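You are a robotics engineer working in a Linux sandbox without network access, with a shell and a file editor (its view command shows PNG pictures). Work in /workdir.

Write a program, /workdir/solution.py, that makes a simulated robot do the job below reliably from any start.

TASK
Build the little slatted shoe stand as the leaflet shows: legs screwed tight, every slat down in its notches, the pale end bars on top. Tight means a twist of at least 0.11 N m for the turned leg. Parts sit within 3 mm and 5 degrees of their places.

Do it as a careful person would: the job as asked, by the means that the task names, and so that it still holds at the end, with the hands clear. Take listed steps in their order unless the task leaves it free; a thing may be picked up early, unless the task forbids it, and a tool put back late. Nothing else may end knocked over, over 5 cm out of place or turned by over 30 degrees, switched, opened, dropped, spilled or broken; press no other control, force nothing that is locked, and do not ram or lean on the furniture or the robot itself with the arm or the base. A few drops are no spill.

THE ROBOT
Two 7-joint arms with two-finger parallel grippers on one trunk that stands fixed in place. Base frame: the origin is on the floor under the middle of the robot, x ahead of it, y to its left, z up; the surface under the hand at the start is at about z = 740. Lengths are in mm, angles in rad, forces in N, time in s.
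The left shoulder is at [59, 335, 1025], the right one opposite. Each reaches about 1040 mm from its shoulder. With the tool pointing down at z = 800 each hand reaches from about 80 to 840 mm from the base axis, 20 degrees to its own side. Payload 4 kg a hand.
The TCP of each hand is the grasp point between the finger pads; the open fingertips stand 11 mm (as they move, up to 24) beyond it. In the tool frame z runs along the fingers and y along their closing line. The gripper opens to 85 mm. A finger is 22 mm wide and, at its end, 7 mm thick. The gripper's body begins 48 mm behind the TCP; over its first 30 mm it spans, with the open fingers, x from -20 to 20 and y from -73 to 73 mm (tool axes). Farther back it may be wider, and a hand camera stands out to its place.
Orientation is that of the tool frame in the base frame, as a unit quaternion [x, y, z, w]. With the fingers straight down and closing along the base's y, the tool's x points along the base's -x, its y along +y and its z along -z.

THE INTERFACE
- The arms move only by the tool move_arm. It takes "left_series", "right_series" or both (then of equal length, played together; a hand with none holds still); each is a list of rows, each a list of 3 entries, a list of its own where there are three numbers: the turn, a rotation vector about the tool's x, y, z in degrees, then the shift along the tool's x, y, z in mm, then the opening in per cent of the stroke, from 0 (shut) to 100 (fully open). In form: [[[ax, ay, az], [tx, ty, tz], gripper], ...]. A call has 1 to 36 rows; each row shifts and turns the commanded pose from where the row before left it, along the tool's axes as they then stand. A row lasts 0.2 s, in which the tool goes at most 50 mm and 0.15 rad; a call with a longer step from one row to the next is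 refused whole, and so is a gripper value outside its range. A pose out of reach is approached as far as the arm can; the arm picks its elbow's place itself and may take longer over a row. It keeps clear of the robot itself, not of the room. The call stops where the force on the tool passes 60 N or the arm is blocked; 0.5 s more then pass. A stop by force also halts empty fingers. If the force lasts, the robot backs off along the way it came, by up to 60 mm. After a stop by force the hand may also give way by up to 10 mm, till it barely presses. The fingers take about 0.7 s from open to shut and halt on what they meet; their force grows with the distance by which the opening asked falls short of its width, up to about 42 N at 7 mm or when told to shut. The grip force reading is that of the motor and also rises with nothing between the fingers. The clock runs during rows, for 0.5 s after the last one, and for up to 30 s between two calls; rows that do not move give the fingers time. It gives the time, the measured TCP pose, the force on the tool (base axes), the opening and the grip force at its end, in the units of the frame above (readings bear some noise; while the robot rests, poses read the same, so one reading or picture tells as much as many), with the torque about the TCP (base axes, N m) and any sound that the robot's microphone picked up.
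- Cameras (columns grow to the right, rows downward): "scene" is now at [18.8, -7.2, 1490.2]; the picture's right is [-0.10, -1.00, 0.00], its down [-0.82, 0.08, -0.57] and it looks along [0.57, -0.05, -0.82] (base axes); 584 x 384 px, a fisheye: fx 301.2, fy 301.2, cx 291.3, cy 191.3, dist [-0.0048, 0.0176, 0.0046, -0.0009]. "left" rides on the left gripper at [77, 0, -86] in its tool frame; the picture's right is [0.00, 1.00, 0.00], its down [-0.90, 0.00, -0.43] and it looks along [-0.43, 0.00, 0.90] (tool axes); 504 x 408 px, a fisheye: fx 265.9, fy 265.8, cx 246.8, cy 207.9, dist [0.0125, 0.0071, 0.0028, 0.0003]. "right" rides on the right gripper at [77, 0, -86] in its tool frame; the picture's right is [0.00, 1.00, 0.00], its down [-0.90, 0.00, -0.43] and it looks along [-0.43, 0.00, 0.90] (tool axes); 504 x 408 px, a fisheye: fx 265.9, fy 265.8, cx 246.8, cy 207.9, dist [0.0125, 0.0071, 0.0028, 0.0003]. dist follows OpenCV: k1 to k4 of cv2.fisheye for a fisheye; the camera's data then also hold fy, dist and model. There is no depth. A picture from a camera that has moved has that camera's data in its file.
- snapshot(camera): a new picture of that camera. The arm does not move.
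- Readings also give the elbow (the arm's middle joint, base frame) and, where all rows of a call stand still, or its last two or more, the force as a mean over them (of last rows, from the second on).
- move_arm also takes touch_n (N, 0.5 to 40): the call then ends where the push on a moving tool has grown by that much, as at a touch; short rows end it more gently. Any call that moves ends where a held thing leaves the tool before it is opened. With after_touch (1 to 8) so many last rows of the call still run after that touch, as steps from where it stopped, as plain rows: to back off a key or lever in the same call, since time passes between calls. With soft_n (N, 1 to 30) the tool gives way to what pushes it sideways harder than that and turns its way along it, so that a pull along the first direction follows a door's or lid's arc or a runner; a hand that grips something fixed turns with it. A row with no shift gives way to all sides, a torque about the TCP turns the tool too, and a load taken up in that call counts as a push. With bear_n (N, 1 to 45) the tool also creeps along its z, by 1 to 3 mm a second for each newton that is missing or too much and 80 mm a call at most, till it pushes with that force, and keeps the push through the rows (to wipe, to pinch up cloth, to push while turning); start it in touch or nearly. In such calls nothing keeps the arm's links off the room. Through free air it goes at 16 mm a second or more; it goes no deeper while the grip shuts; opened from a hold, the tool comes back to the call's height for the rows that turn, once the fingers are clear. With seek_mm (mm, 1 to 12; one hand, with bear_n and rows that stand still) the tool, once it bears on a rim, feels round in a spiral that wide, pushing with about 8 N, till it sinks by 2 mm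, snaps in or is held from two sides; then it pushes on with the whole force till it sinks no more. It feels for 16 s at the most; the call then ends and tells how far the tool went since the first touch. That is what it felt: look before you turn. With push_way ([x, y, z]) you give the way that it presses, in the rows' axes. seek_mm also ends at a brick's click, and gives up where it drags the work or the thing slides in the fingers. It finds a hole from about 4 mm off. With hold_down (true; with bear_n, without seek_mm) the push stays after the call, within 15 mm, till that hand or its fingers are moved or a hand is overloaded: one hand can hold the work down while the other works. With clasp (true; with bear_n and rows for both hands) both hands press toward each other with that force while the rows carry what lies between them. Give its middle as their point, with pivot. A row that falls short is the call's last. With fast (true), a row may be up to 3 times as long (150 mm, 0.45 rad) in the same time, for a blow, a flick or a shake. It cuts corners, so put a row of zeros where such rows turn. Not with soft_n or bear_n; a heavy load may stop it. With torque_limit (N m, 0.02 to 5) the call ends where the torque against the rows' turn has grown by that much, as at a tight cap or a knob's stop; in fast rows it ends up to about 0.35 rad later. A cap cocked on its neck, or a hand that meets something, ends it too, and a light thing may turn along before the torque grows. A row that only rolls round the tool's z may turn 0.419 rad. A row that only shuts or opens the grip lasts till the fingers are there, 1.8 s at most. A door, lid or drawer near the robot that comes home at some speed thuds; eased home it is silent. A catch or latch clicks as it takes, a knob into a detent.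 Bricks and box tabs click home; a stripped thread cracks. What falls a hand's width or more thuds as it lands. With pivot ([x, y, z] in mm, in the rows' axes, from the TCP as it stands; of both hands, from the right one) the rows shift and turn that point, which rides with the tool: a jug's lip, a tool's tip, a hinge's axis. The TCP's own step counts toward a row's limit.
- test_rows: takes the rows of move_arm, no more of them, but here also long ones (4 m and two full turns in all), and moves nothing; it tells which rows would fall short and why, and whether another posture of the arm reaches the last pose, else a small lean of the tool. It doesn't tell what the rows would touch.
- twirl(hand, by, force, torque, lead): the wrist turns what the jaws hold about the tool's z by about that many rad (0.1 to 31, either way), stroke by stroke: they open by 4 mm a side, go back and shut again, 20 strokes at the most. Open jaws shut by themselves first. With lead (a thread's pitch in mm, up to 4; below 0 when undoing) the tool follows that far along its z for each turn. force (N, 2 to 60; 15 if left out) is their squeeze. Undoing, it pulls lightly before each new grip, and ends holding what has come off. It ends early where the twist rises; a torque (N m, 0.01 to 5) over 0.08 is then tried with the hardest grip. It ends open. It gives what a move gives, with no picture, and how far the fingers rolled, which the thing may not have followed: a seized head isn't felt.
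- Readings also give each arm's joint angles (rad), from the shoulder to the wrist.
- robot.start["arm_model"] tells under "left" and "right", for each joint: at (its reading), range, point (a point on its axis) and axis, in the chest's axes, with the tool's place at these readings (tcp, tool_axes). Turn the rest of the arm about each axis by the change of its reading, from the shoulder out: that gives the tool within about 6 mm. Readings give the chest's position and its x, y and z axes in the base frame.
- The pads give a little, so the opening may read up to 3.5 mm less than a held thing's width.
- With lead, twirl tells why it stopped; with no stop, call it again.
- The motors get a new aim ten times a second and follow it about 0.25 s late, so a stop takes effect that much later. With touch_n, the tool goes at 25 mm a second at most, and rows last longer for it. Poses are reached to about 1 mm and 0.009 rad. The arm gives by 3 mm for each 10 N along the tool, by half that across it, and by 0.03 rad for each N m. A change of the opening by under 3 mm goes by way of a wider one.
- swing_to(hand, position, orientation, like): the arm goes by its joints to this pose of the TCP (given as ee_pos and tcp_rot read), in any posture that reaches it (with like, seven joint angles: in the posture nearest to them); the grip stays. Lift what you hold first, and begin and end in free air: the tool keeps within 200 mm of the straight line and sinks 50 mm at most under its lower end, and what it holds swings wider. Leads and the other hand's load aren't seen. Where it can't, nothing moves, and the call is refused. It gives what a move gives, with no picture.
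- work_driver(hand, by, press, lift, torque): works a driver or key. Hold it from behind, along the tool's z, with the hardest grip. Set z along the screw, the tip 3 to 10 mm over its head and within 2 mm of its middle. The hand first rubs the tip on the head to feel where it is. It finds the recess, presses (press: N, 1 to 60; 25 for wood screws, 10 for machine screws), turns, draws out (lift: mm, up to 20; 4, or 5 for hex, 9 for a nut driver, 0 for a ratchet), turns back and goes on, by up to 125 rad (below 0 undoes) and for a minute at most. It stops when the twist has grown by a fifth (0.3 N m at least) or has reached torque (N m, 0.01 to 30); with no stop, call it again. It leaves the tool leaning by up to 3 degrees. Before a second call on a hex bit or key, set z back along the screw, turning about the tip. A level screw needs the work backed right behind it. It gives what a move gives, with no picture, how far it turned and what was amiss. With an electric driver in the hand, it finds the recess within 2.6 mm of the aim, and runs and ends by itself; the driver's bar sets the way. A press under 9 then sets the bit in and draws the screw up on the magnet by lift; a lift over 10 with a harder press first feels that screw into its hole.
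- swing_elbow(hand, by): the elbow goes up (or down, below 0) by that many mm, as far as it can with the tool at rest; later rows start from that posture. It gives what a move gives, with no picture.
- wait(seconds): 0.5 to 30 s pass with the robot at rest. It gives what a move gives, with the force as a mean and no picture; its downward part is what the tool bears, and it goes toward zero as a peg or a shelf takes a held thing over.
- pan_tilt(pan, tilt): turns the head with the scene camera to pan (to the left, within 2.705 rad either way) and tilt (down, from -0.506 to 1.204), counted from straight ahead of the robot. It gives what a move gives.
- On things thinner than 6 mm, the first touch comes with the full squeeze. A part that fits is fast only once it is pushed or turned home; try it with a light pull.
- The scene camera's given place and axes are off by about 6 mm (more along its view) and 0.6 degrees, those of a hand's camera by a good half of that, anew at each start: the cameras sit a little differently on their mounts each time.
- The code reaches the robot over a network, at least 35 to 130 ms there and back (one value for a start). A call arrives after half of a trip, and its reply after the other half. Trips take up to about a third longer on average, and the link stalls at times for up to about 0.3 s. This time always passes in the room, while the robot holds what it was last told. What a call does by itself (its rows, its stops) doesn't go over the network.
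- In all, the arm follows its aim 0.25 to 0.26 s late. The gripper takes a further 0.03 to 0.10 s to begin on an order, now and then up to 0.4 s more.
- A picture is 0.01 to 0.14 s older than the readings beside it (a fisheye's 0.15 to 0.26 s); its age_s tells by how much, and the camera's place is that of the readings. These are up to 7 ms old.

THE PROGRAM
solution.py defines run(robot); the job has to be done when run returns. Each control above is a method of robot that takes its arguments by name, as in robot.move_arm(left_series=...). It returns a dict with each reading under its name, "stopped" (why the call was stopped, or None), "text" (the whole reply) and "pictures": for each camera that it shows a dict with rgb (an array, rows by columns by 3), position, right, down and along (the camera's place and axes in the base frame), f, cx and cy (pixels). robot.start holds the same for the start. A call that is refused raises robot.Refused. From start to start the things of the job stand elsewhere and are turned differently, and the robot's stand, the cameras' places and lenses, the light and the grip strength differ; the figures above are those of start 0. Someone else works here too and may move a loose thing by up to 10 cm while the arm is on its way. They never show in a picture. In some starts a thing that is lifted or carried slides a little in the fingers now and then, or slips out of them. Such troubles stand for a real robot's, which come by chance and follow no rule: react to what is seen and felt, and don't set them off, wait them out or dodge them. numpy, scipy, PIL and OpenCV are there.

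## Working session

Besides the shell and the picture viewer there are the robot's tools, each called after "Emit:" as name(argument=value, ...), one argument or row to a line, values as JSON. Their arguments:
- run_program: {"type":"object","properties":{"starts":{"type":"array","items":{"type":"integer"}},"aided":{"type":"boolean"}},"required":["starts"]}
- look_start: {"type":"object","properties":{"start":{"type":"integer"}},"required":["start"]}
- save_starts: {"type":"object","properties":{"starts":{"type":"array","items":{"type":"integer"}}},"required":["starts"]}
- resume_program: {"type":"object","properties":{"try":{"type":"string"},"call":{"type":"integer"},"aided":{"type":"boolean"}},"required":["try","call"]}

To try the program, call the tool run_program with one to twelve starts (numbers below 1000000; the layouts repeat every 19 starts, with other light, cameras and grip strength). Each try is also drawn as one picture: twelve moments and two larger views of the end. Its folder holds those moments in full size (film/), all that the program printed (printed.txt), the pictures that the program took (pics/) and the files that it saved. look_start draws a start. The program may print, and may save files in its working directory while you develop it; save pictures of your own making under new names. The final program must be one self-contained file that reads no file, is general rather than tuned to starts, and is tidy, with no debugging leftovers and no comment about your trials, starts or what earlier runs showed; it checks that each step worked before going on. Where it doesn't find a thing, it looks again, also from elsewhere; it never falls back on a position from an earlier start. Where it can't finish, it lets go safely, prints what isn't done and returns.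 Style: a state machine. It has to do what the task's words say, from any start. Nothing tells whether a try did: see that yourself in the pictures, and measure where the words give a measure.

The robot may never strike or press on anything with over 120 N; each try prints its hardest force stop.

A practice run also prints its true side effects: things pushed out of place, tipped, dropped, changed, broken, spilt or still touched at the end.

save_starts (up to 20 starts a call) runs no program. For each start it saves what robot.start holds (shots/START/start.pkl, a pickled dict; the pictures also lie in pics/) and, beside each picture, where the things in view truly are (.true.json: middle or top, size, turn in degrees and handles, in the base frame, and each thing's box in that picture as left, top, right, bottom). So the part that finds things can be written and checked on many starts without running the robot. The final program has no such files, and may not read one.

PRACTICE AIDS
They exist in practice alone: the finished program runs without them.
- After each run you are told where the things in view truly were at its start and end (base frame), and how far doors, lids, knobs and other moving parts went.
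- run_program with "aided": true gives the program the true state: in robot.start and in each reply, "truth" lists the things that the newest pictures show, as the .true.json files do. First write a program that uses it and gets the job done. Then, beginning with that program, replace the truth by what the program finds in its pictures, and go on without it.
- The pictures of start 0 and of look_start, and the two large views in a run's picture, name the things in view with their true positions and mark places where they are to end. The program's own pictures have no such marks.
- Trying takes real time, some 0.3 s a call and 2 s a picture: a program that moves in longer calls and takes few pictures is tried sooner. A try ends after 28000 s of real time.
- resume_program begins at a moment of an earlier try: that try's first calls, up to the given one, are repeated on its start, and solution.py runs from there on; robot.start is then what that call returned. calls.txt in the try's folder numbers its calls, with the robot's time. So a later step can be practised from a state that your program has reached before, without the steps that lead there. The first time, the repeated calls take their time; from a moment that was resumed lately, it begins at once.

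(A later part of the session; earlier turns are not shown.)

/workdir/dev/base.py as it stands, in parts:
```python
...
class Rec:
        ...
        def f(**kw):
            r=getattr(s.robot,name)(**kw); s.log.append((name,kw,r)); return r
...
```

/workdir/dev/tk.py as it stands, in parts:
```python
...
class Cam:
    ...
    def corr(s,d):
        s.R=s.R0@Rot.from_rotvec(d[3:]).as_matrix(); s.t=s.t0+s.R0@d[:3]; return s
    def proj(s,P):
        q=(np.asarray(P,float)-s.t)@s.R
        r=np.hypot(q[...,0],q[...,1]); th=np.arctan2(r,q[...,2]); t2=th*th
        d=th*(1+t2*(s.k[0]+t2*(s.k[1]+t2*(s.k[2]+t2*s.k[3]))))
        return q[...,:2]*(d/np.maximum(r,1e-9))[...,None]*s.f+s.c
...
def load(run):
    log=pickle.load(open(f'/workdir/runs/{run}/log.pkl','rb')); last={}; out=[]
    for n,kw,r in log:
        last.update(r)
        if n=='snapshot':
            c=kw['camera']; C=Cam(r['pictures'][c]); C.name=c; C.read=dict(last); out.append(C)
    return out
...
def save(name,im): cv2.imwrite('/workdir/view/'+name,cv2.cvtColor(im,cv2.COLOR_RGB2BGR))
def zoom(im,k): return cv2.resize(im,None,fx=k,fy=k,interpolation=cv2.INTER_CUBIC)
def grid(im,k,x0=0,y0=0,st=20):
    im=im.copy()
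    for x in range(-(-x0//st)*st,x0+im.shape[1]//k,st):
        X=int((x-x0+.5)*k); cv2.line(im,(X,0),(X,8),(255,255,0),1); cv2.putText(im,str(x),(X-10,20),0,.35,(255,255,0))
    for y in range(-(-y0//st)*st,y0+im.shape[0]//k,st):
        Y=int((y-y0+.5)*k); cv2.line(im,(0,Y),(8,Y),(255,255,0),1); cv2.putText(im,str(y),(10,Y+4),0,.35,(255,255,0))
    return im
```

View /workdir/view/m.png

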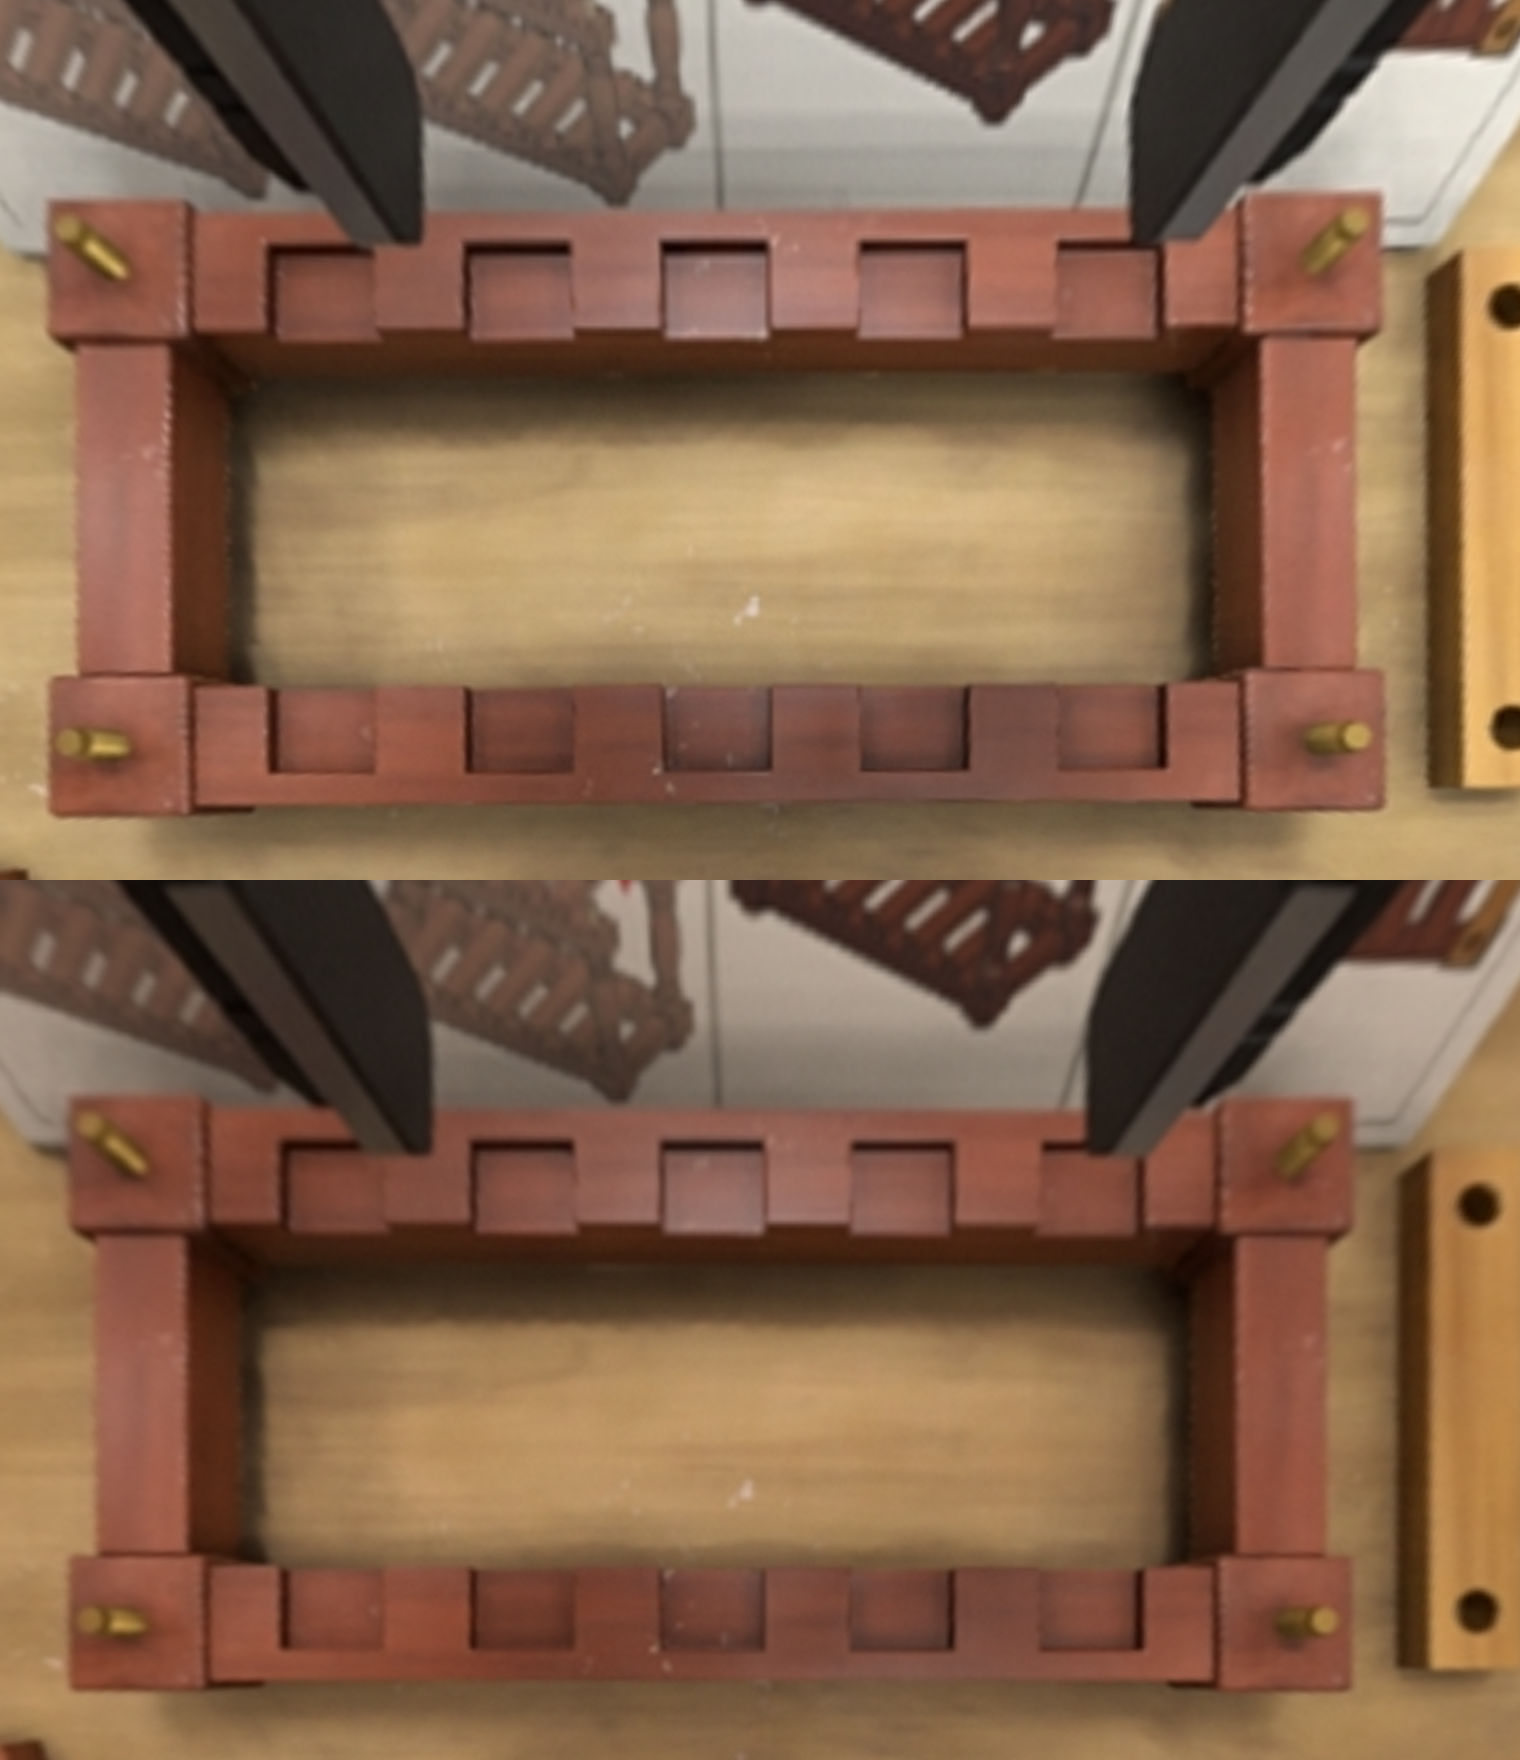

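```bash
cd /workdir; cat >> dev/tk.py <<'EOF'

from scipy.optimize import least_squares
def seg(a,b,step,n=None):
    a,b=np.array(a,float),np.array(b,float); L=np.linalg.norm(b-a)
    n=n or max(1,int(round(L/step)))
    t=(np.arange(n)+1)/(n+1)
    return np.hstack([a+t[:,None]*(b-a),np.tile((b-a)/L,(n,1))])
def ring(c,r,n=12):
    a=np.arange(n)*2*np.pi/n
    return np.c_[c[0]+r*np.cos(a),c[1]+r*np.sin(a),np.full(n,c[2]),-np.sin(a),np.cos(a),np.zeros(n)]
def hidden(eye,P,boxes,shrink=0.15):
    d=P-eye; d=np.where(np.abs(d)<1e-9,1e-9,d)
    lo=(boxes[None,:,0]+shrink-eye)/d[:,None]; hi=(boxes[None,:,1]-shrink-eye)/d[:,None]
    t0=np.minimum(lo,hi).max(-1); t1=np.maximum(lo,hi).min(-1)
    return ((t0<t1)&(t0<1)&(t1>0)).any(1)
def box(x0,x1,y0,y1,z0,z1): return np.sort(np.array([[x0,y0,z0],[x1,y1,z1]],float),0)
def search(img,uv,nrm,rng,sig):
    s=np.arange(-rng-1,rng+1.01,0.5); tg=np.c_[-nrm[:,1],nrm[:,0]]
    prof=0
    for o in (-1.5,-0.5,0.5,1.5):
        p=(uv[:,None]+s[None,:,None]*nrm[:,None]+o*tg[:,None]).astype(np.float32)
        prof=prof+cv2.remap(img,p[...,0],p[...,1],cv2.INTER_CUBIC,borderMode=cv2.BORDER_REPLICATE)/4
    g=np.linalg.norm(prof[:,2:]-prof[:,:-2],axis=-1); s=s[1:-1]
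    pk=(g[:,1:-1]>=g[:,:-2])&(g[:,1:-1]>g[:,2:])
    sc=np.where(pk,np.minimum(g[:,1:-1],25)*np.exp(-.5*(s[1:-1]/sig)**2),0)
    i=sc.argmax(1)+1; r=np.arange(len(uv))
    a,b,c=g[r,i-1],g[r,i],g[r,i+1]
    off=s[i]+0.5*0.5*(a-c)/np.minimum(a-2*b+c,-1e-6)
    return off,np.where(sc.max(1)>0,b,0)
def dark_mask(c):
    m=(cv2.GaussianBlur(c.rgb,(0,0),1).astype(int)); sat=m.max(-1)-m.min(-1)
    d=((m.max(-1)<110)&(sat<22)).astype(np.uint8); d=cv2.morphologyEx(d,cv2.MORPH_OPEN,np.ones((5,5)))
    return cv2.dilate(d,np.ones((9,9)))>0
def poseM(p):
    return Rot.from_euler('ZYX',p[3:6]).as_matrix(),np.array(p[:3])
def measure(c,E,boxes,R,t,rng,sig,thr=6):
    if not hasattr(c,'img'): c.img=c.rgb.astype(np.float32); c.dark=dark_mask(c)
    P=E[:,:3]@R.T+t; uv=c.proj(P); tg=c.proj(P+0.5*E[:,3:]@R.T)-uv
    L=np.linalg.norm(tg,axis=1); tg/=L[:,None]; n=np.c_[tg[:,1],-tg[:,0]]
    h,w=c.dark.shape
    ok=(uv[:,0]>6)&(uv[:,0]<w-7)&(uv[:,1]>6)&(uv[:,1]<h-7)&~hidden(R.T@(c.t-t),E[:,:3],boxes)
    ok[ok]=~c.dark[uv[ok,1].astype(int),uv[ok,0].astype(int)]
    idx=np.nonzero(ok)[0]
    if len(idx)==0: return idx,uv[idx],n[idx]
    # crowding
    d=uv[idx][:,None]-uv[idx][None]; dn=np.abs((d*n[idx][:,None]).sum(-1)); dt=np.abs((d*tg[idx][:,None]).sum(-1))
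    d3=P[idx][:,None]-P[idx][None]; T=(E[idx,3:]@R.T)[:,None]; off3=np.linalg.norm(d3-(d3*T).sum(-1)[...,None]*T,axis=-1)
    crowd=((dn<2.5)&(dt<4)&(off3>1.2)&(np.abs(tg[idx]@tg[idx].T)>.9)).any(1)
    idx=idx[~crowd]
    if len(idx)==0: return idx,uv[idx],n[idx]
    off,st=search(c.img,uv[idx],n[idx],rng,sig)
    k=st>thr
    return idx[k],(uv[idx]+off[:,None]*n[idx])[k],n[idx][k]
def draw(c,P,k=3,col=(0,255,0),im=None):
    im=zoom(c.rgb,k) if im is None else im
    for u in (c.proj(P) if P.shape[1]==3 else P): cv2.circle(im,(int((u[0]+.5)*k*4-2),int((u[1]+.5)*k*4-2)),4,col,-1,cv2.LINE_AA,2)
    return im
EOF
cat > dev/m_frame.py <<'EOF'
import sys; sys.path.insert(0,'/workdir/dev')
from tk import *
D0=dict(a=150,b=60,bh=17,bt=1.5,rw=15,rh=22,cw=12,ct=-2,cb=-20,pitch=49.5,pw=13.5,pv=67,pd=4,sr=3.2,st=13.5,bb=-24)
def frame(d):
    globals().update(d); E=[];B=[];G=[]
    def add(g,e): E.append(e); G.extend([g]*len(e))
    for sv in (-1,1):
        vo,vi=sv*(b+rw),sv*(b-rw); e=a-bh
        add('rail_out',seg((-e,vo,0),(e,vo,0),0,50)); add('rail_ob',seg((-e,vo,-rh),(e,vo,-rh),0,50)); add('rail_ib',seg((-e,vi,-rh),(e,vi,-rh),0,50))
        B+=[box(-e,e,vo,vi,-rh,-pd),box(-e,e,vo,sv*pv,-rh,0)]
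        u0=-e
        for k in range(6):
            u1=(k-2)*pitch-pw if k<5 else e
            add('rail_in',seg((u0,vi,0),(u1,vi,0),0,4)); B.append(box(u0,u1,vo,vi,-rh,0))
            if k<5:
                u0=u1+2*pw
                for z,g in((0,'top'),(-pd,'floor')):
                    add('p_side_'+g,seg((u1,vi,z),(u1,sv*pv,z),0,5)); add('p_side_'+g,seg((u0,vi,z),(u0,sv*pv,z),0,5)); add('p_end_'+g,seg((u1,sv*pv,z),(u0,sv*pv,z),0,6))
                add('p_lip',seg((u1,vi,-pd),(u0,vi,-pd),0,6))
        for su in (-1,1):
            x,y=su*a,sv*b; q=[(x-bh,y-bh),(x+bh,y-bh),(x+bh,y+bh),(x-bh,y+bh)]
            for i in range(4):
                add('block',seg((*q[i],bt),(*q[i-1],bt),0,6))
            B.append(box(x-bh,x+bh,y-bh,y+bh,bb,bt))
            add('stud',ring((x,y,st),sr,8))
    for su in (-1,1):
        for s in (-1,1):
            add('cross',seg((su*a+s*cw,-b+bh,ct),(su*a+s*cw,b-bh,ct),0,16)); add('crossb',seg((su*a+s*cw,-b+bh,cb),(su*a+s*cw,b-bh,cb),0,16))
        B.append(box(su*a-cw,su*a+cw,-b,b,cb,ct))
    return np.vstack(E),np.array(B),np.array(G)
if __name__=='__main__':
    C=load('003_start0'); use=[0,3,4,5,6,7,8,9,21,22,23,24,26]
    C=[C[i] for i in use]
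    names=list(D0); 
    x=np.r_[614,-22,790,np.pi/2,0,0, np.zeros(12), np.zeros(6), [D0[n] for n in names]]
    x[6+2]=0; x[12+2]=-6
    for c in C: c.f0=c.f.copy(); c.c0=c.c.copy()
    def setup(x):
        for c in C:
            k=0 if c.name=='right' else 1
            c.corr(x[6+6*k:12+6*k]); c.f=c.f0*(1+x[18+3*k]/100); c.c=c.c0+x[19+3*k:21+3*k]
        return poseM(x[:6]),frame(dict(zip(names,x[24:])))
    for it,(rng,sig) in enumerate([(9,6),(7,4),(5,3),(4,2),(3,1.5),(3,1.5),(3,1.5),(3,1.5),(3,1.5)]):
        (R,t),(E,B,G)=setup(x); M=[measure(c,E,B,R,t,rng,sig) for c in C]
        free=np.ones(len(x),bool); free[18:24]=it>=7
        if it<4: free[24:]=False
        def res(z,parts=False):
            y=x.copy(); y[free]=z; (R,t),(E,B,G)=setup(y); P=E[:,:3]@R.T+t
            r=[((c.proj(P[i])-uv)*n).sum(1) for c,(i,uv,n) in zip(C,M)]
            if parts: return r
            return np.r_[np.concatenate(r),(y[24:]-[D0[n] for n in names])*0.05]
        s=least_squares(res,x[free],loss='cauchy',f_scale=sig/4,max_nfev=15,x_scale='jac'); x[free]=s.x
        r=res(s.x,True)
        print(it,'pose',x[:3],np.degrees(x[3:6]),'R',x[6:9],np.degrees(x[9:12]),'L',x[12:15],np.degrees(x[15:18]),x[18:24],'med',np.median(np.abs(np.concatenate(r))).round(3))
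        if it in(6,8): print({n:float(round(v,2)) for n,v in zip(names,x[24:])}); print([float(np.median(np.abs(q)).round(2)) for q in r])
        if it==6: pickle.dump(x,open('dev/x0.pkl','wb'))
    ims=[]
    for j in (1,3):
        c=C[j]; im=draw(c,(E[:,:3]@R.T+t)[M[j][0]],3); draw(c,M[j][1],3,(0,0,255),im); ims.append(im[0:900,300:1200] if j==1 else im[300:1200,:900])
    save('m.png',np.hstack(ims))
EOF
time python3 dev/m_frame.py
```

```text
0 pose [616.74 -17.35 786.56] [90.    0.03  0.09] R [2.3  0.33 4.35] [-0.09 -0.15  0.26] L [ 0.94  3.27 -2.93] [ 0.01 -0.07 -0.12] [0. 0. 0. 0. 0. 0.] med 0.653
1 pose [617.02 -16.92 786.31] [90.02 -0.    0.14] R [2.27 0.36 4.74] [-0.12 -0.11  0.28] L [ 0.62  3.74 -2.32] [ 0.03  0.01 -0.09] [0. 0. 0. 0. 0. 0.] med 0.44
2 pose [617.01 -16.93 786.26] [90.02 -0.01  0.14] R [2.23 0.31 4.77] [-0.13 -0.1   0.28] L [ 0.6   3.6  -2.29] [-0.01  0.01 -0.08] [0. 0. 0. 0. 0. 0.] med 0.431
3 pose [617.   -16.92 786.21] [90.01 -0.    0.14] R [2.27 0.26 4.78] [-0.13 -0.11  0.29] L [ 0.66  3.42 -2.26] [-0.04 -0.   -0.07] [0. 0. 0. 0. 0. 0.] med 0.42
4 pose [616.89 -16.81 786.09] [89.99  0.04 -0.19] R [ 2.06 -0.    4.27] [-0.19 -0.06  0.27] L [ 0.84  3.15 -3.11] [-0.1  -0.05 -0.08] [0. 0. 0. 0. 0. 0.] med 0.227
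5 pose [616.93 -16.81 786.03] [89.99  0.06 -0.18] R [2.03 0.02 4.2 ] [-0.19 -0.06  0.26] L [ 0.91  3.25 -3.2 ] [-0.08 -0.06 -0.08] [0. 0. 0. 0. 0. 0.] med 0.219
6 pose [616.93 -16.8  786.03] [89.99  0.06 -0.19] R [2.03 0.01 4.21] [-0.19 -0.06  0.26] L [ 0.91  3.25 -3.19] [-0.08 -0.06 -0.08] [0. 0. 0. 0. 0. 0.] med 0.22
{'a': 150.14, 'b': 59.94, 'bh': 17.24, 'bt': 1.87, 'rw': 14.81, 'rh': 21.56, 'cw': 11.85, 'ct': -0.03, 'cb': -21.41, 'pitch': 50.01, 'pw': 14.0, 'pv': 67.19, 'pd': 4.72, 'sr': 3.85, 'st': 14.04, 'bb': -24.0}
[0.21, 0.24, 0.24, 0.25, 0.19, 0.16, 0.24, 0.21, 0.24, 0.27, 0.24, 0.22, 0.18]
7 pose [616.96 -16.82 786.  ] [89.99  0.05 -0.16] R [ 1.81 -0.01  4.13] [-0.14 -0.29  0.26] L [ 0.78  3.06 -4.29] [ 0.22 -0.26 -0.11] [ 0.04 -1.29 -0.28  0.44 -1.04 -1.58] med 0.215
8 pose [616.96 -16.84 786.  ] [89.99  0.04 -0.16] R [ 1.77 -0.02  4.12] [-0.15 -0.32  0.26] L [ 0.76  3.04 -4.37] [ 0.25 -0.25 -0.12] [ 0.04 -1.47 -0.25  0.47 -0.99 -1.74] med 0.214
{'a': 150.12, 'b': 59.97, 'bh': 17.24, 'bt': 1.91, 'rw': 14.82, 'rh': 21.53, 'cw': 11.84, 'ct': 0.01, 'cb': -21.4, 'pitch': 50.02, 'pw': 14.01, 'pv': 67.22, 'pd': 4.72, 'sr': 3.88, 'st': 14.09, 'bb': -24.0}
[0.21, 0.25, 0.22, 0.24, 0.18, 0.17, 0.23, 0.2, 0.24, 0.24, 0.22, 0.22, 0.18]
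real	0m24.076s
user	0m36.587s
sys	0m3.511s
```

View /workdir/view/m.png

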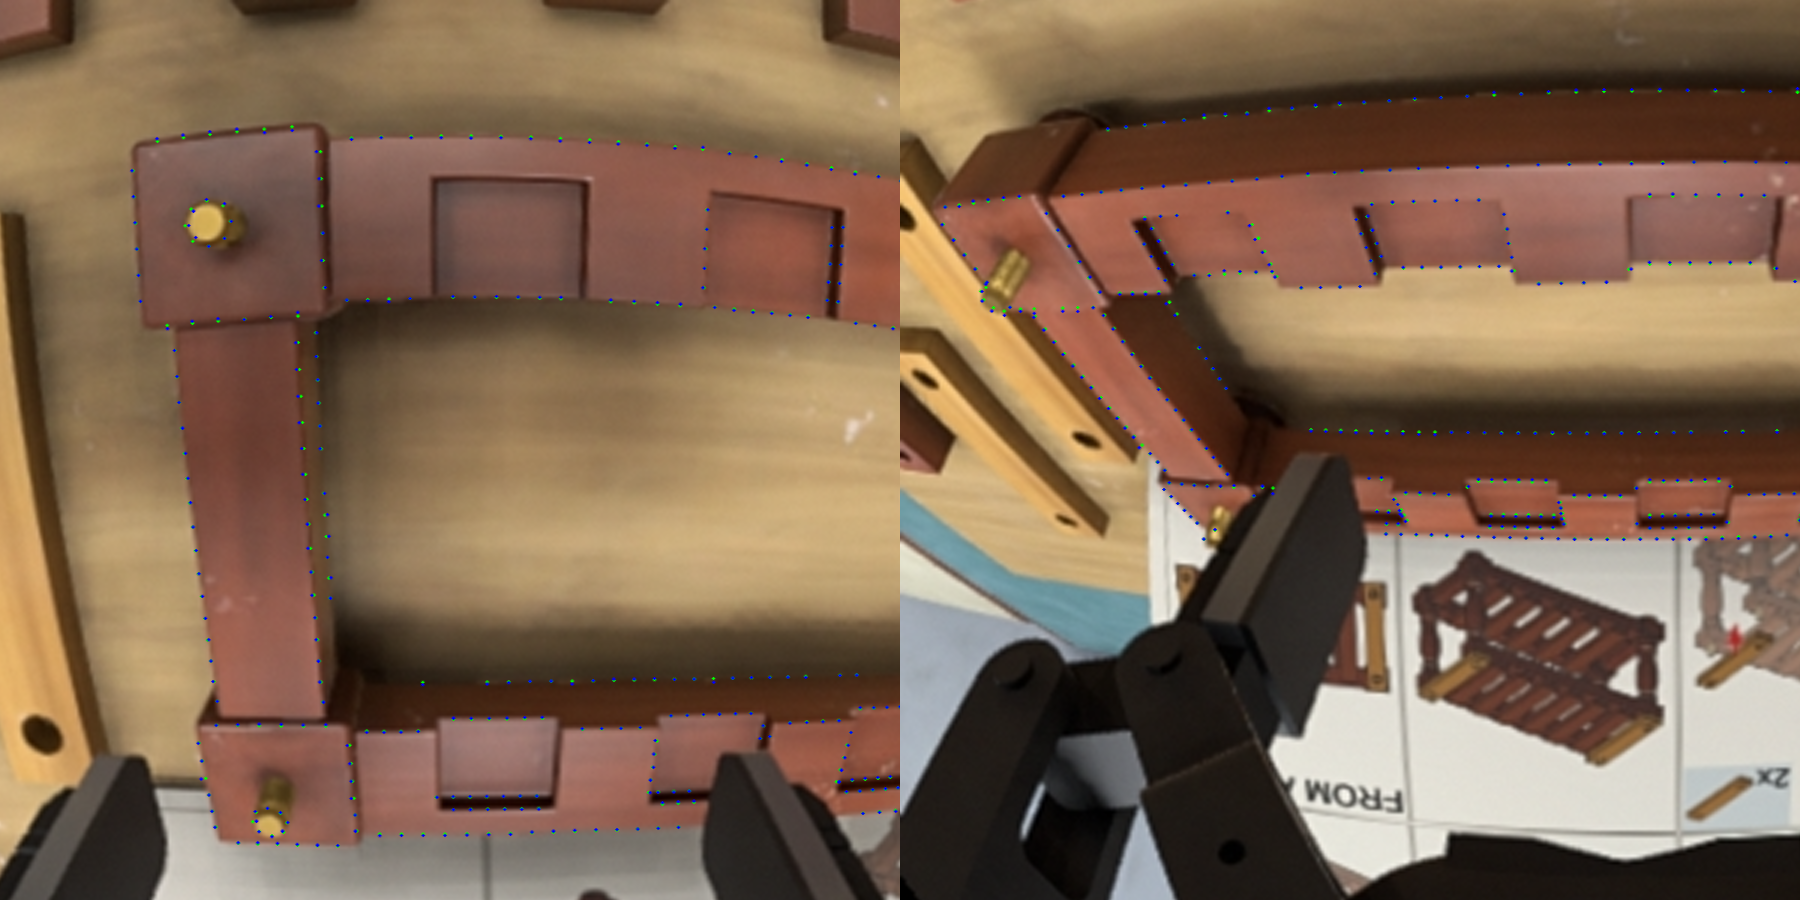

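```bash
cd /workdir; cat > dev/m2.py <<'EOF'
from m_frame import *
D=dict(D0); D.update(a=150,b=60,bh=17.25,bt=2,rw=14.85,rh=21.7,cw=11.85,ct=0,cb=-21.7,pitch=50,pw=14,pv=67.25,pd=4.8,sr=3.9,st=14)
E,B,G=frame(D); x=pickle.load(open('dev/x0.pkl','rb')); R,t=poseM(x[:6])
C=load('003_start0'); allr=[]
for j in [0,1,2,3,4,5,6,7,8,9,10,11,12,16,21,22,23,24,25,26,27,28]:
    c=C[j]; k=0 if c.name=='right' else 1; d0=x[6+6*k:12+6*k]; c.corr(d0); d=np.zeros(6)
    for it in range(3):
        i,uv,n=measure(c,E,B,R,t,3,1.5); P=(E[:,:3]@R.T+t)[i]
        f=lambda z:((c.corr(d0+z).proj(P)-uv)*n).sum(1)
        r0=f(np.zeros(6))
        d=least_squares(f,d,loss='cauchy',f_scale=.3,x_scale='jac').x; r=f(d)
    # frame centre shift implied
    q=(t-c.t)@c.R; c.corr(d0); sh=c.R@q+c.t-t
    Rt=Rot.from_quat(c.read[c.name+'_tcp_rot']).as_matrix()
    print(j,c.name,len(i),'med %.2f %.2f'%(np.median(abs(r0)),np.median(abs(r))),d[:3],np.degrees(d[3:]),'shift',sh, 'cam-tcp',Rt.T@(c.t0-c.read[c.name+'_ee_pos']))
    allr.append(np.c_[uv,n*r[:,None],r]); 
    if j==0:
        for g in sorted(set(G)): 
            m=G[i]==g
            if m.any(): print('   ',g,m.sum(),np.median(abs(r[m])).round(2))
EOF
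python3 dev/m2.py
```

```text
0 right 557 med 0.22 0.19 [ 0.31 -0.7  -0.11] [-0.13 -0.08  0.01] shift [ 0.22 -0.04  0.05] cam-tcp [ 76.1   0.  -86. ]
    block 90 0.19
    cross 64 0.12
    crossb 29 0.27
    p_end_floor 28 0.11
    p_end_top 25 0.32
    p_lip 60 0.27
    p_side_floor 15 0.09
    p_side_top 55 0.24
    rail_ib 30 0.3
    rail_in 48 0.15
    rail_out 83 0.22
    stud 30 0.17
1 right 564 med 0.29 0.16 [ 0.09 -0.48 -0.05] [-0.11 -0.09 -0.04] shift [0.07 0.24 0.04] cam-tcp [ 76.    0.2 -85.8]
2 right 562 med 0.18 0.17 [ 0.3  -0.29 -0.  ] [-0.08 -0.08 -0.02] shift [-0.   -0.01  0.04] cam-tcp [ 76.1  -0.4 -85.5]
3 right 471 med 0.24 0.25 [ 0.2  -0.38 -0.  ] [-0.13 -0.06 -0.01] shift [-0.01 -0.05  0.16] cam-tcp [ 76.2  -0.1 -85.8]
4 right 469 med 0.26 0.20 [-0.18 -0.44 -0.06] [-0.14 -0.01  0.01] shift [ 0.07  0.22 -0.01] cam-tcp [ 76.2  -0.2 -85.7]
5 right 595 med 0.28 0.26 [-0.16 -0.4   0.18] [-0.12  0.04  0.02] shift [-0.1   0.03  0.07] cam-tcp [ 76.71   0.01 -85.45]
6 right 472 med 0.22 0.17 [ 0.46 -0.44  0.16] [-0.16 -0.08  0.02] shift [-0.22 -0.09  0.22] cam-tcp [ 75.97   0.06 -85.7 ]
7 right 490 med 0.18 0.18 [ 0.21 -0.25  0.05] [-0.05 -0.05  0.  ] shift [ 0.04 -0.05  0.02] cam-tcp [ 76.34  -0.18 -85.63]
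8 right 544 med 0.24 0.16 [ 0.8  -0.16 -0.13] [-0.03 -0.1  -0.04] shift [ 0.37 -0.22 -0.1 ] cam-tcp [ 76.21  -0.74 -85.64]
9 right 501 med 0.21 0.20 [0.16 0.34 0.04] [ 0.06 -0.01 -0.02] shift [ 0.03 -0.18 -0.02] cam-tcp [ 76.6   -0.36 -85.68]
10 right 511 med 0.22 0.18 [ 0.23  0.39 -0.02] [ 0.08  0.   -0.01] shift [ 0.16 -0.19 -0.06] cam-tcp [ 76.38  -0.35 -85.58]
11 right 511 med 0.25 0.20 [ 0.13  0.46 -0.1 ] [ 0.05 -0.   -0.03] shift [-0.   -0.24 -0.21] cam-tcp [ 76.6   -0.36 -85.58]
12 right 512 med 0.23 0.19 [ 0.22  0.5  -0.11] [ 0.06 -0.02 -0.02] shift [ 0.03 -0.25 -0.22] cam-tcp [ 76.6   -0.36 -85.58]
16 right 504 med 0.31 0.19 [0.33 0.35 0.11] [ 0.07  0.   -0.02] shift [ 0.23 -0.29  0.07] cam-tcp [ 76.55  -0.57 -85.98]
21 left 487 med 0.24 0.16 [ 1.45 -1.69 -0.54] [-0.35 -0.19 -0.05] shift [-0.1  -0.38 -0.18] cam-tcp [ 76.54  -0.41 -85.3 ]
22 left 538 med 0.26 0.19 [0.42 0.57 0.37] [ 0.11 -0.12 -0.02] shift [-0.28  0.03  0.25] cam-tcp [ 76.6   -0.15 -85.4 ]
23 left 541 med 0.22 0.19 [-0.12 -0.52  0.  ] [-0.06  0.03  0.04] shift [ 0.17 -0.16  0.13] cam-tcp [ 76.13  -0.12 -85.54]
24 left 497 med 0.22 0.19 [ 0.11 -0.24  0.03] [-0.03  0.03  0.02] shift [-0.16 -0.19  0.08] cam-tcp [ 76.27  -0.16 -85.67]
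25 left 490 med 0.21 0.18 [ 0.36 -0.12  0.01] [-0.01 -0.03  0.01] shift [-0.19 -0.19  0.06] cam-tcp [ 76.5   -0.33 -85.54]
26 left 494 med 0.20 0.19 [-0.11 -0.09  0.13] [-0.01  0.01  0.04] shift [0.02 0.05 0.13] cam-tcp [ 76.5   -0.14 -85.37]
27 left 501 med 0.20 0.18 [ 0.11 -0.14  0.28] [-0.01 -0.    0.02] shift [-0.1  -0.02  0.3 ] cam-tcp [ 76.71  -0.08 -85.48]
28 left 359 med 0.18 0.12 [ 0.08 -1.22  0.25] [-0.18  0.04  0.01] shift [-0.01 -0.34  0.4 ] cam-tcp [ 76.54   0.06 -85.09]
```

```bash
cd /workdir; cat > dev/m3.py <<'EOF'
from m_frame import *
x=pickle.load(open('dev/x0.pkl','rb'))
C=load('003_start0')
for c in C[:-1]:
    k=0 if c.name=='right' else 1; c.corr(x[6+6*k:12+6*k])
def fit(model,D,pose,cams,fix=()):
    names=[n for n in D if n not in fix]; x=np.r_[pose,[D[n] for n in names]]
    def setup(x): return poseM(x[:6]),model({**D,**dict(zip(names,x[6:]))})
    for it,(rng,sig) in enumerate([(9,6),(7,4),(5,3),(4,2),(3,1.5),(3,1.5),(3,1.5)]):
        (R,t),(E,B)=setup(x); M=[measure(c,E,B,R,t,rng,sig) for c in cams]
        def res(y):
            (R,t),(E,B)=setup(y); P=E[:,:3]@R.T+t
            return np.r_[np.concatenate([((c.proj(P[i])-uv)*n).sum(1) for c,(i,uv,n) in zip(cams,M)]),(y[6:]-[D[n] for n in names])*0.1]
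        s=least_squares(res,x,loss='cauchy',f_scale=sig/4,max_nfev=15,x_scale='jac'); x=s.x
    print(x[:3],np.degrees(x[3:6]),{n:float(round(v,2)) for n,v in zip(names,x[6:])},np.median(abs(s.fun)).round(2))
    return [draw(c,(E[:,:3]@R.T+t)[m[0]],2) for c,m in zip(cams,M)]
def boxedges(l,w,h,n=(30,5,2)):
    E=[]
    for a in (-1,1):
        for b in (-1,1):
            E+=[seg((-l,a*w,b*h),(l,a*w,b*h),0,n[0]),seg((a*l,-w,b*h),(a*l,w,b*h),0,n[1]),seg((a*l,b*w,-h),(a*l,b*w,h),0,n[2])]
    return E
def slat(d): return np.vstack(boxedges(d['l'],d['w'],d['h'])),np.array([box(-d['l'],d['l'],-d['w'],d['w'],-d['h'],d['h'])])
def bar(d):
    E,B=slat(d); return np.vstack([E]+[ring((s*d['a'],0,d['h']),d['r'],16) for s in(-1,1)]),B
def rail(d):
    l,w,h,pitch,pw,pv,pd=[d[k] for k in 'l w h pitch pw pv pd'.split()]
    E=[seg((-l,-w,h),(l,-w,h),0,50),seg((-l,-w,-h),(l,-w,-h),0,50),seg((-l,w,-h),(l,w,-h),0,50)]+[seg((s*l,-w,z),(s*l,w,z),0,6) for s in(-1,1) for z in(-h,h)]
    B=[box(-l,l,-w,w,-h,h-pd),box(-l,l,-w,pv,-h,h)]; u0=-l
    for k in range(7):
        u1=(k-2.5)*pitch-pw if k<6 else l
        E.append(seg((u0,w,h),(u1,w,h),0,3)); B.append(box(u0,u1,-w,w,-h,h))
        if k<6:
            u0=u1+2*pw
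            for z in (h,h-pd): E+=[seg((u1,w,z),(u1,pv,z),0,5),seg((u0,w,z),(u0,pv,z),0,5),seg((u1,pv,z),(u0,pv,z),0,6)]
            E.append(seg((u1,w,h-pd),(u0,w,h-pd),0,6))
    return np.vstack(E+[ring((s*d['a'],0,h),d['r'],16) for s in(-1,1)]),np.array(B)
if __name__=='__main__':
    im=fit(rail,dict(l=167,w=15,h=11,pitch=44,pw=14,pv=-7.5,pd=5,a=150,r=6),[541,-368,760,0,0,0],[C[i] for i in (17,18,19,20)])
    fit(bar,dict(l=77,w=14,h=6.5,a=60,r=6),[621,-242,755.5,0,0,0],[C[i] for i in (0,3,17,18,19,20)])
    fit(bar,dict(l=77,w=14,h=6.5,a=60,r=6),[703,-310,755.5,-.07,0,0],[C[i] for i in (3,17,18,19,20)])
    for y in (-292,-226,-160): fit(slat,dict(l=66.5,w=13,h=7),[438,y,756,0,0,0],[C[i] for i in (0,18,20,21)])
    save('m.png',np.hstack([im[1],zoom(C[29].rgb,2)]))
EOF
python3 dev/m3.py
```

```text
[ 541.75 -368.61  759.22] [ 0.01 -0.18 -1.13] {'l': 166.88, 'w': 14.63, 'h': 10.92, 'pitch': 44.0, 'pw': 13.88, 'pv': -7.04, 'pd': 4.86, 'a': 150.19, 'r': 6.49} 0.25
[ 621.89 -241.71  755.26] [-0.04 -0.12 -0.03] {'l': 76.72, 'w': 13.78, 'h': 6.19, 'a': 59.97, 'r': 6.48} 0.11
[ 703.94 -309.75  755.4 ] [-3.73 -0.08 -0.24] {'l': 76.92, 'w': 13.82, 'h': 6.19, 'a': 60.01, 'r': 6.42} 0.12
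[ 438.87 -291.5   755.51] [ 0.03 -0.28 -1.21] {'l': 66.18, 'w': 12.77, 'h': 6.32} 0.1
[ 438.78 -225.73  755.63] [ 0.11 -0.1  -0.39] {'l': 65.89, 'w': 12.76, 'h': 6.33} 0.12
[ 438.95 -159.94  755.47] [ 0.07 -0.29  0.28] {'l': 66.43, 'w': 12.67, 'h': 6.33} 0.15
```

View /workdir/view/m.png

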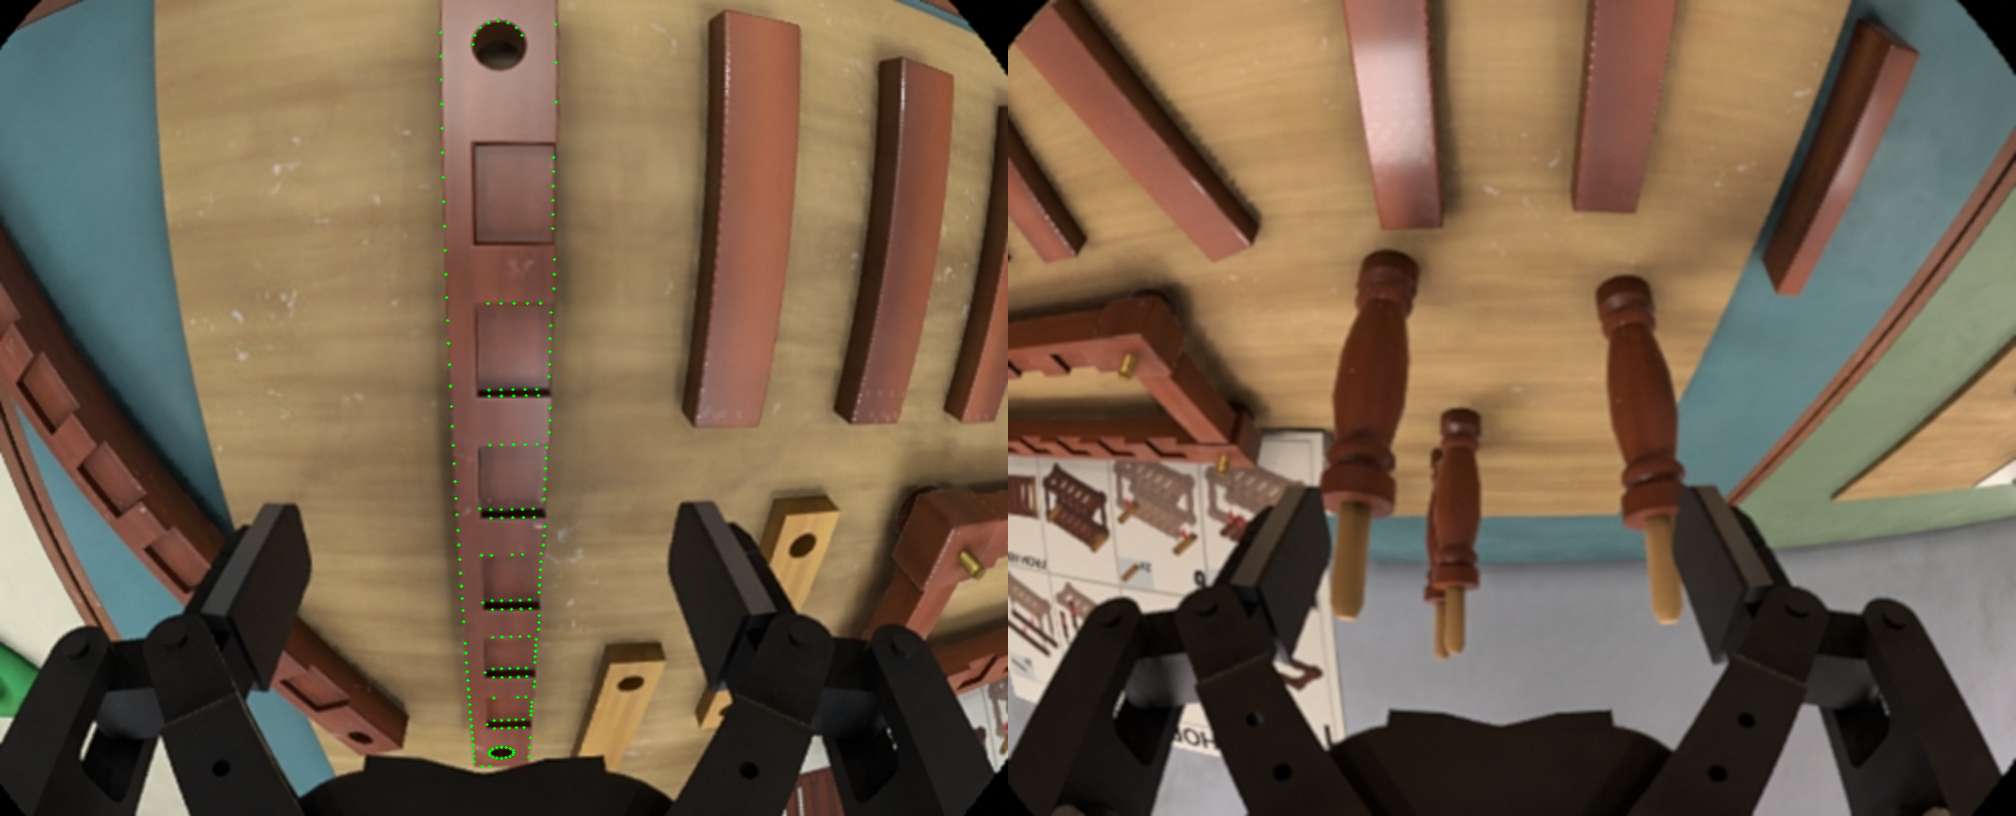

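```bash
cd /workdir; cat > dev/m4.py <<'EOF'
from m_frame import *
x=pickle.load(open('dev/x0.pkl','rb'))
C=load('003_start0')
for c in C[:-1]:
    k=0 if c.name=='right' else 1; c.corr(x[6+6*k:12+6*k])
print('leg2',tri([C[29],C[28]],[(170,305),(200,0)]))
ims=[]
for c,p in ((C[29],np.array([567.5,388,0])),):
    d=p-c.t; d[2]=0; d/=np.linalg.norm(d); s=np.array([-d[1],d[0],0])
    Z,U=np.meshgrid(np.arange(925,735,-.2),np.arange(-30,30,.2),indexing='ij')
    uv=c.proj(p+U[...,None]*s+Z[...,None]*np.array([0,0,1])).astype(np.float32)
    im=cv2.remap(c.rgb,uv[...,0],uv[...,1],cv2.INTER_CUBIC)
    for z in range(0,170,10):
        Y=int((925-749-z)*5); cv2.line(im,(0,Y),(20,Y),(0,0,0),1); cv2.putText(im,str(z),(22,Y+4),0,.4,(0,0,0))
    for u in (-15,-5,5,15): im[::6,int((u+30)*5)]=(0,0,255)
    ims.append(im)
    print(c.t)
s=C[-1]
ims.append(np.vstack([grid(zoom(C[28].rgb,2),2),np.zeros((950-816,1008,3),np.uint8)]))
save('m.png',np.hstack(ims))
EOF
python3 dev/m4.py
```

```text
leg2 [379.47 300.66 934.29]
[370.44 327.8  930.41]
```

View /workdir/view/m.png

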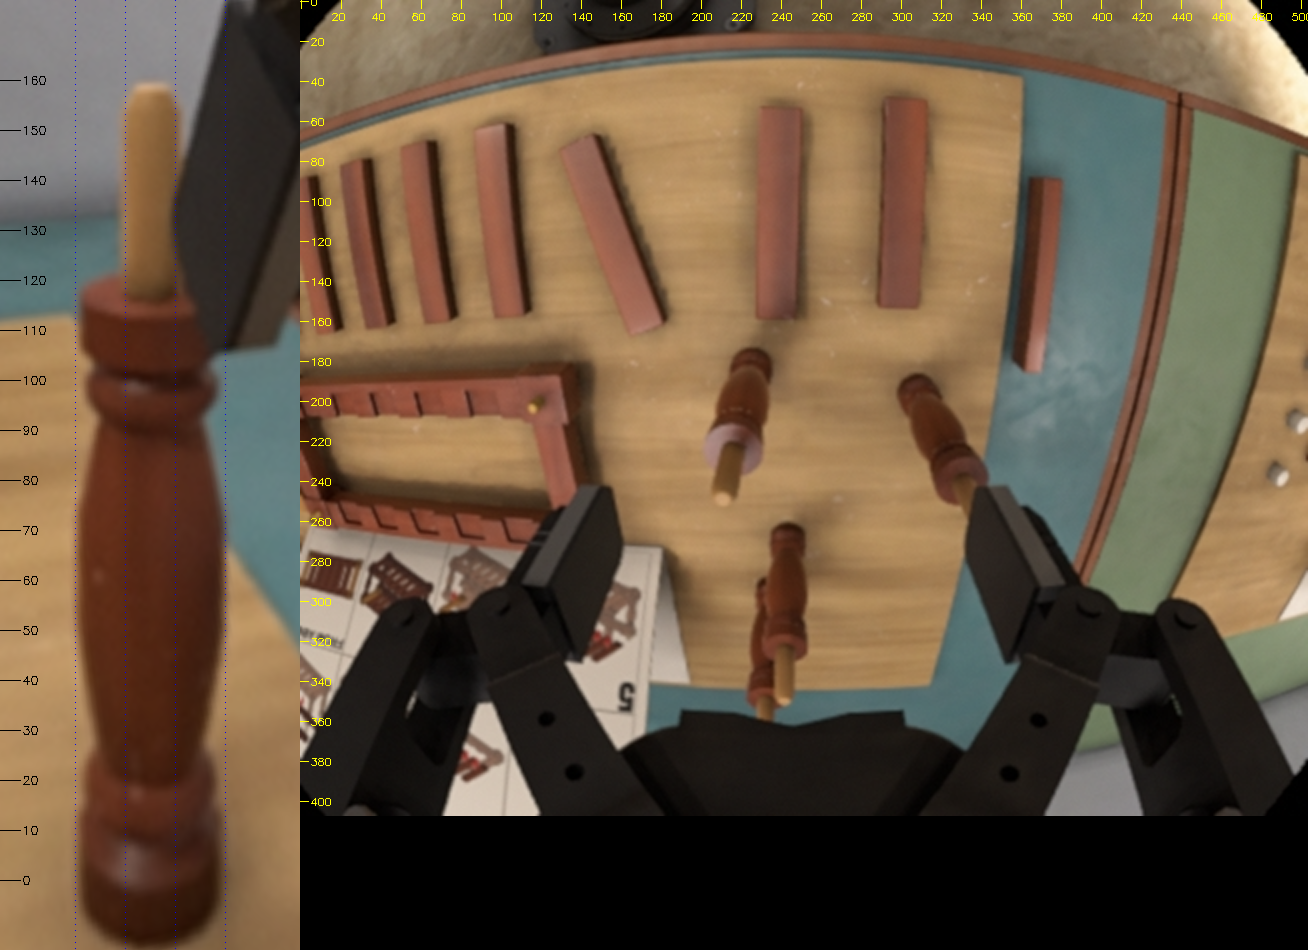

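```bash
cd /workdir; python3 - <<'EOF'
import sys; sys.path.insert(0,'dev')
from tk import *
log=pickle.load(open('runs/003_start0/log.pkl','rb'))
for h in ['right','left']:
    r=log[0][2]; p=np.array(r[h+'_ee_pos']); R=Rot.from_quat(r[h+'_tcp_rot']).as_matrix(); pm,Rm=p.copy(),R.copy(); k=0
    for j,(n,kw,r) in enumerate(log[1:],1):
        if n=='move_arm' and h+'_series' in kw:
            for a,t,g in kw[h+'_series']:
                p=p+R@t; R=R@Rot.from_rotvec(np.radians(a)).as_matrix(); pm=pm+Rm@t; Rm=Rm@Rot.from_rotvec(np.radians(a)).as_matrix()
            w=log[j+1][2] if log[j+1][0]=='wait' else r
            q=np.array(w[h+'_ee_pos']); Q=Rot.from_quat(w[h+'_tcp_rot']).as_matrix()
            print(h,'persist',q-p,np.degrees(Rot.from_matrix(Q@R.T).as_rotvec()),' reset',q-pm,np.degrees(Rot.from_matrix(Q@Rm.T).as_rotvec()))
            if 'out of reach' in r['text']: break
            pm,Rm=q,Q
EOF
```

```text
right persist [-1.6 -0.6 -0.6] [0. 0. 0.]  reset [-1.6 -0.6 -0.6] [0. 0. 0.]
right persist [-1.3 -0.3 -1.2] [0. 0. 0.]  reset [ 0.3  0.3 -0.6] [0. 0. 0.]
right persist [-1.   0.3 -0.5] [0. 0. 0.]  reset [0.3 0.6 0.7] [0. 0. 0.]
right persist [-0.8 -0.5 -0.2] [0. 0. 0.]  reset [ 0.2 -0.8  0.3] [0. 0. 0.]
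right persist [0.1 0.6 2.3] [0. 0. 0.]  reset [0.9 1.1 2.5] [0. 0. 0.]
right persist [-0.   0.7 -0.4] [ 0.02  0.04 -0.11]  reset [-0.1  0.1 -2.7] [ 0.02  0.04 -0.11]
right persist [ 1.24  0.7  -0.03] [-0.05 -0.18 -0.06]  reset [1.2 0.1 0.4] [-0.07 -0.22  0.05]
right persist [0.14 0.3  0.17] [0.03 0.13 0.12]  reset [-1.1 -0.4  0.2] [0.07 0.31 0.19]
right persist [ 0.44 -0.5  -0.54] [0.07 0.02 0.15]  reset [ 0.3 -0.8 -0.7] [ 0.04 -0.11  0.03]
right persist [ 0.34 -0.8  -0.53] [  0.16   0.09 -30.1 ]  reset [-0.1 -0.3  0. ] [  0.08   0.08 -30.25]
left persist [-0.1  0.1  0.1] [-0.34 -0.23  0.  ]  reset [-0.1  0.1  0.1] [-0.34 -0.23  0.  ]
left persist [-0.5   0.5   0.56] [0.   0.11 0.11]  reset [-0.8  1.  -2.8] [0.34 0.34 0.11]
left persist [-0.09  1.8  -0.25] [0.   0.11 0.23]  reset [ 0.6  1.3 -0.8] [0.   0.   0.11]
left persist [-0.39  0.92 -1.1 ] [-0.19 -0.05  0.05]  reset [-0.3 -0.8 -0.9] [-0.19 -0.17 -0.18]
left persist [-0.79  0.52 -1.81] [-0.26 -0.02 32.25]  reset [-0.4 -0.4 -0.7] [-0.08  0.08 32.2 ]
```

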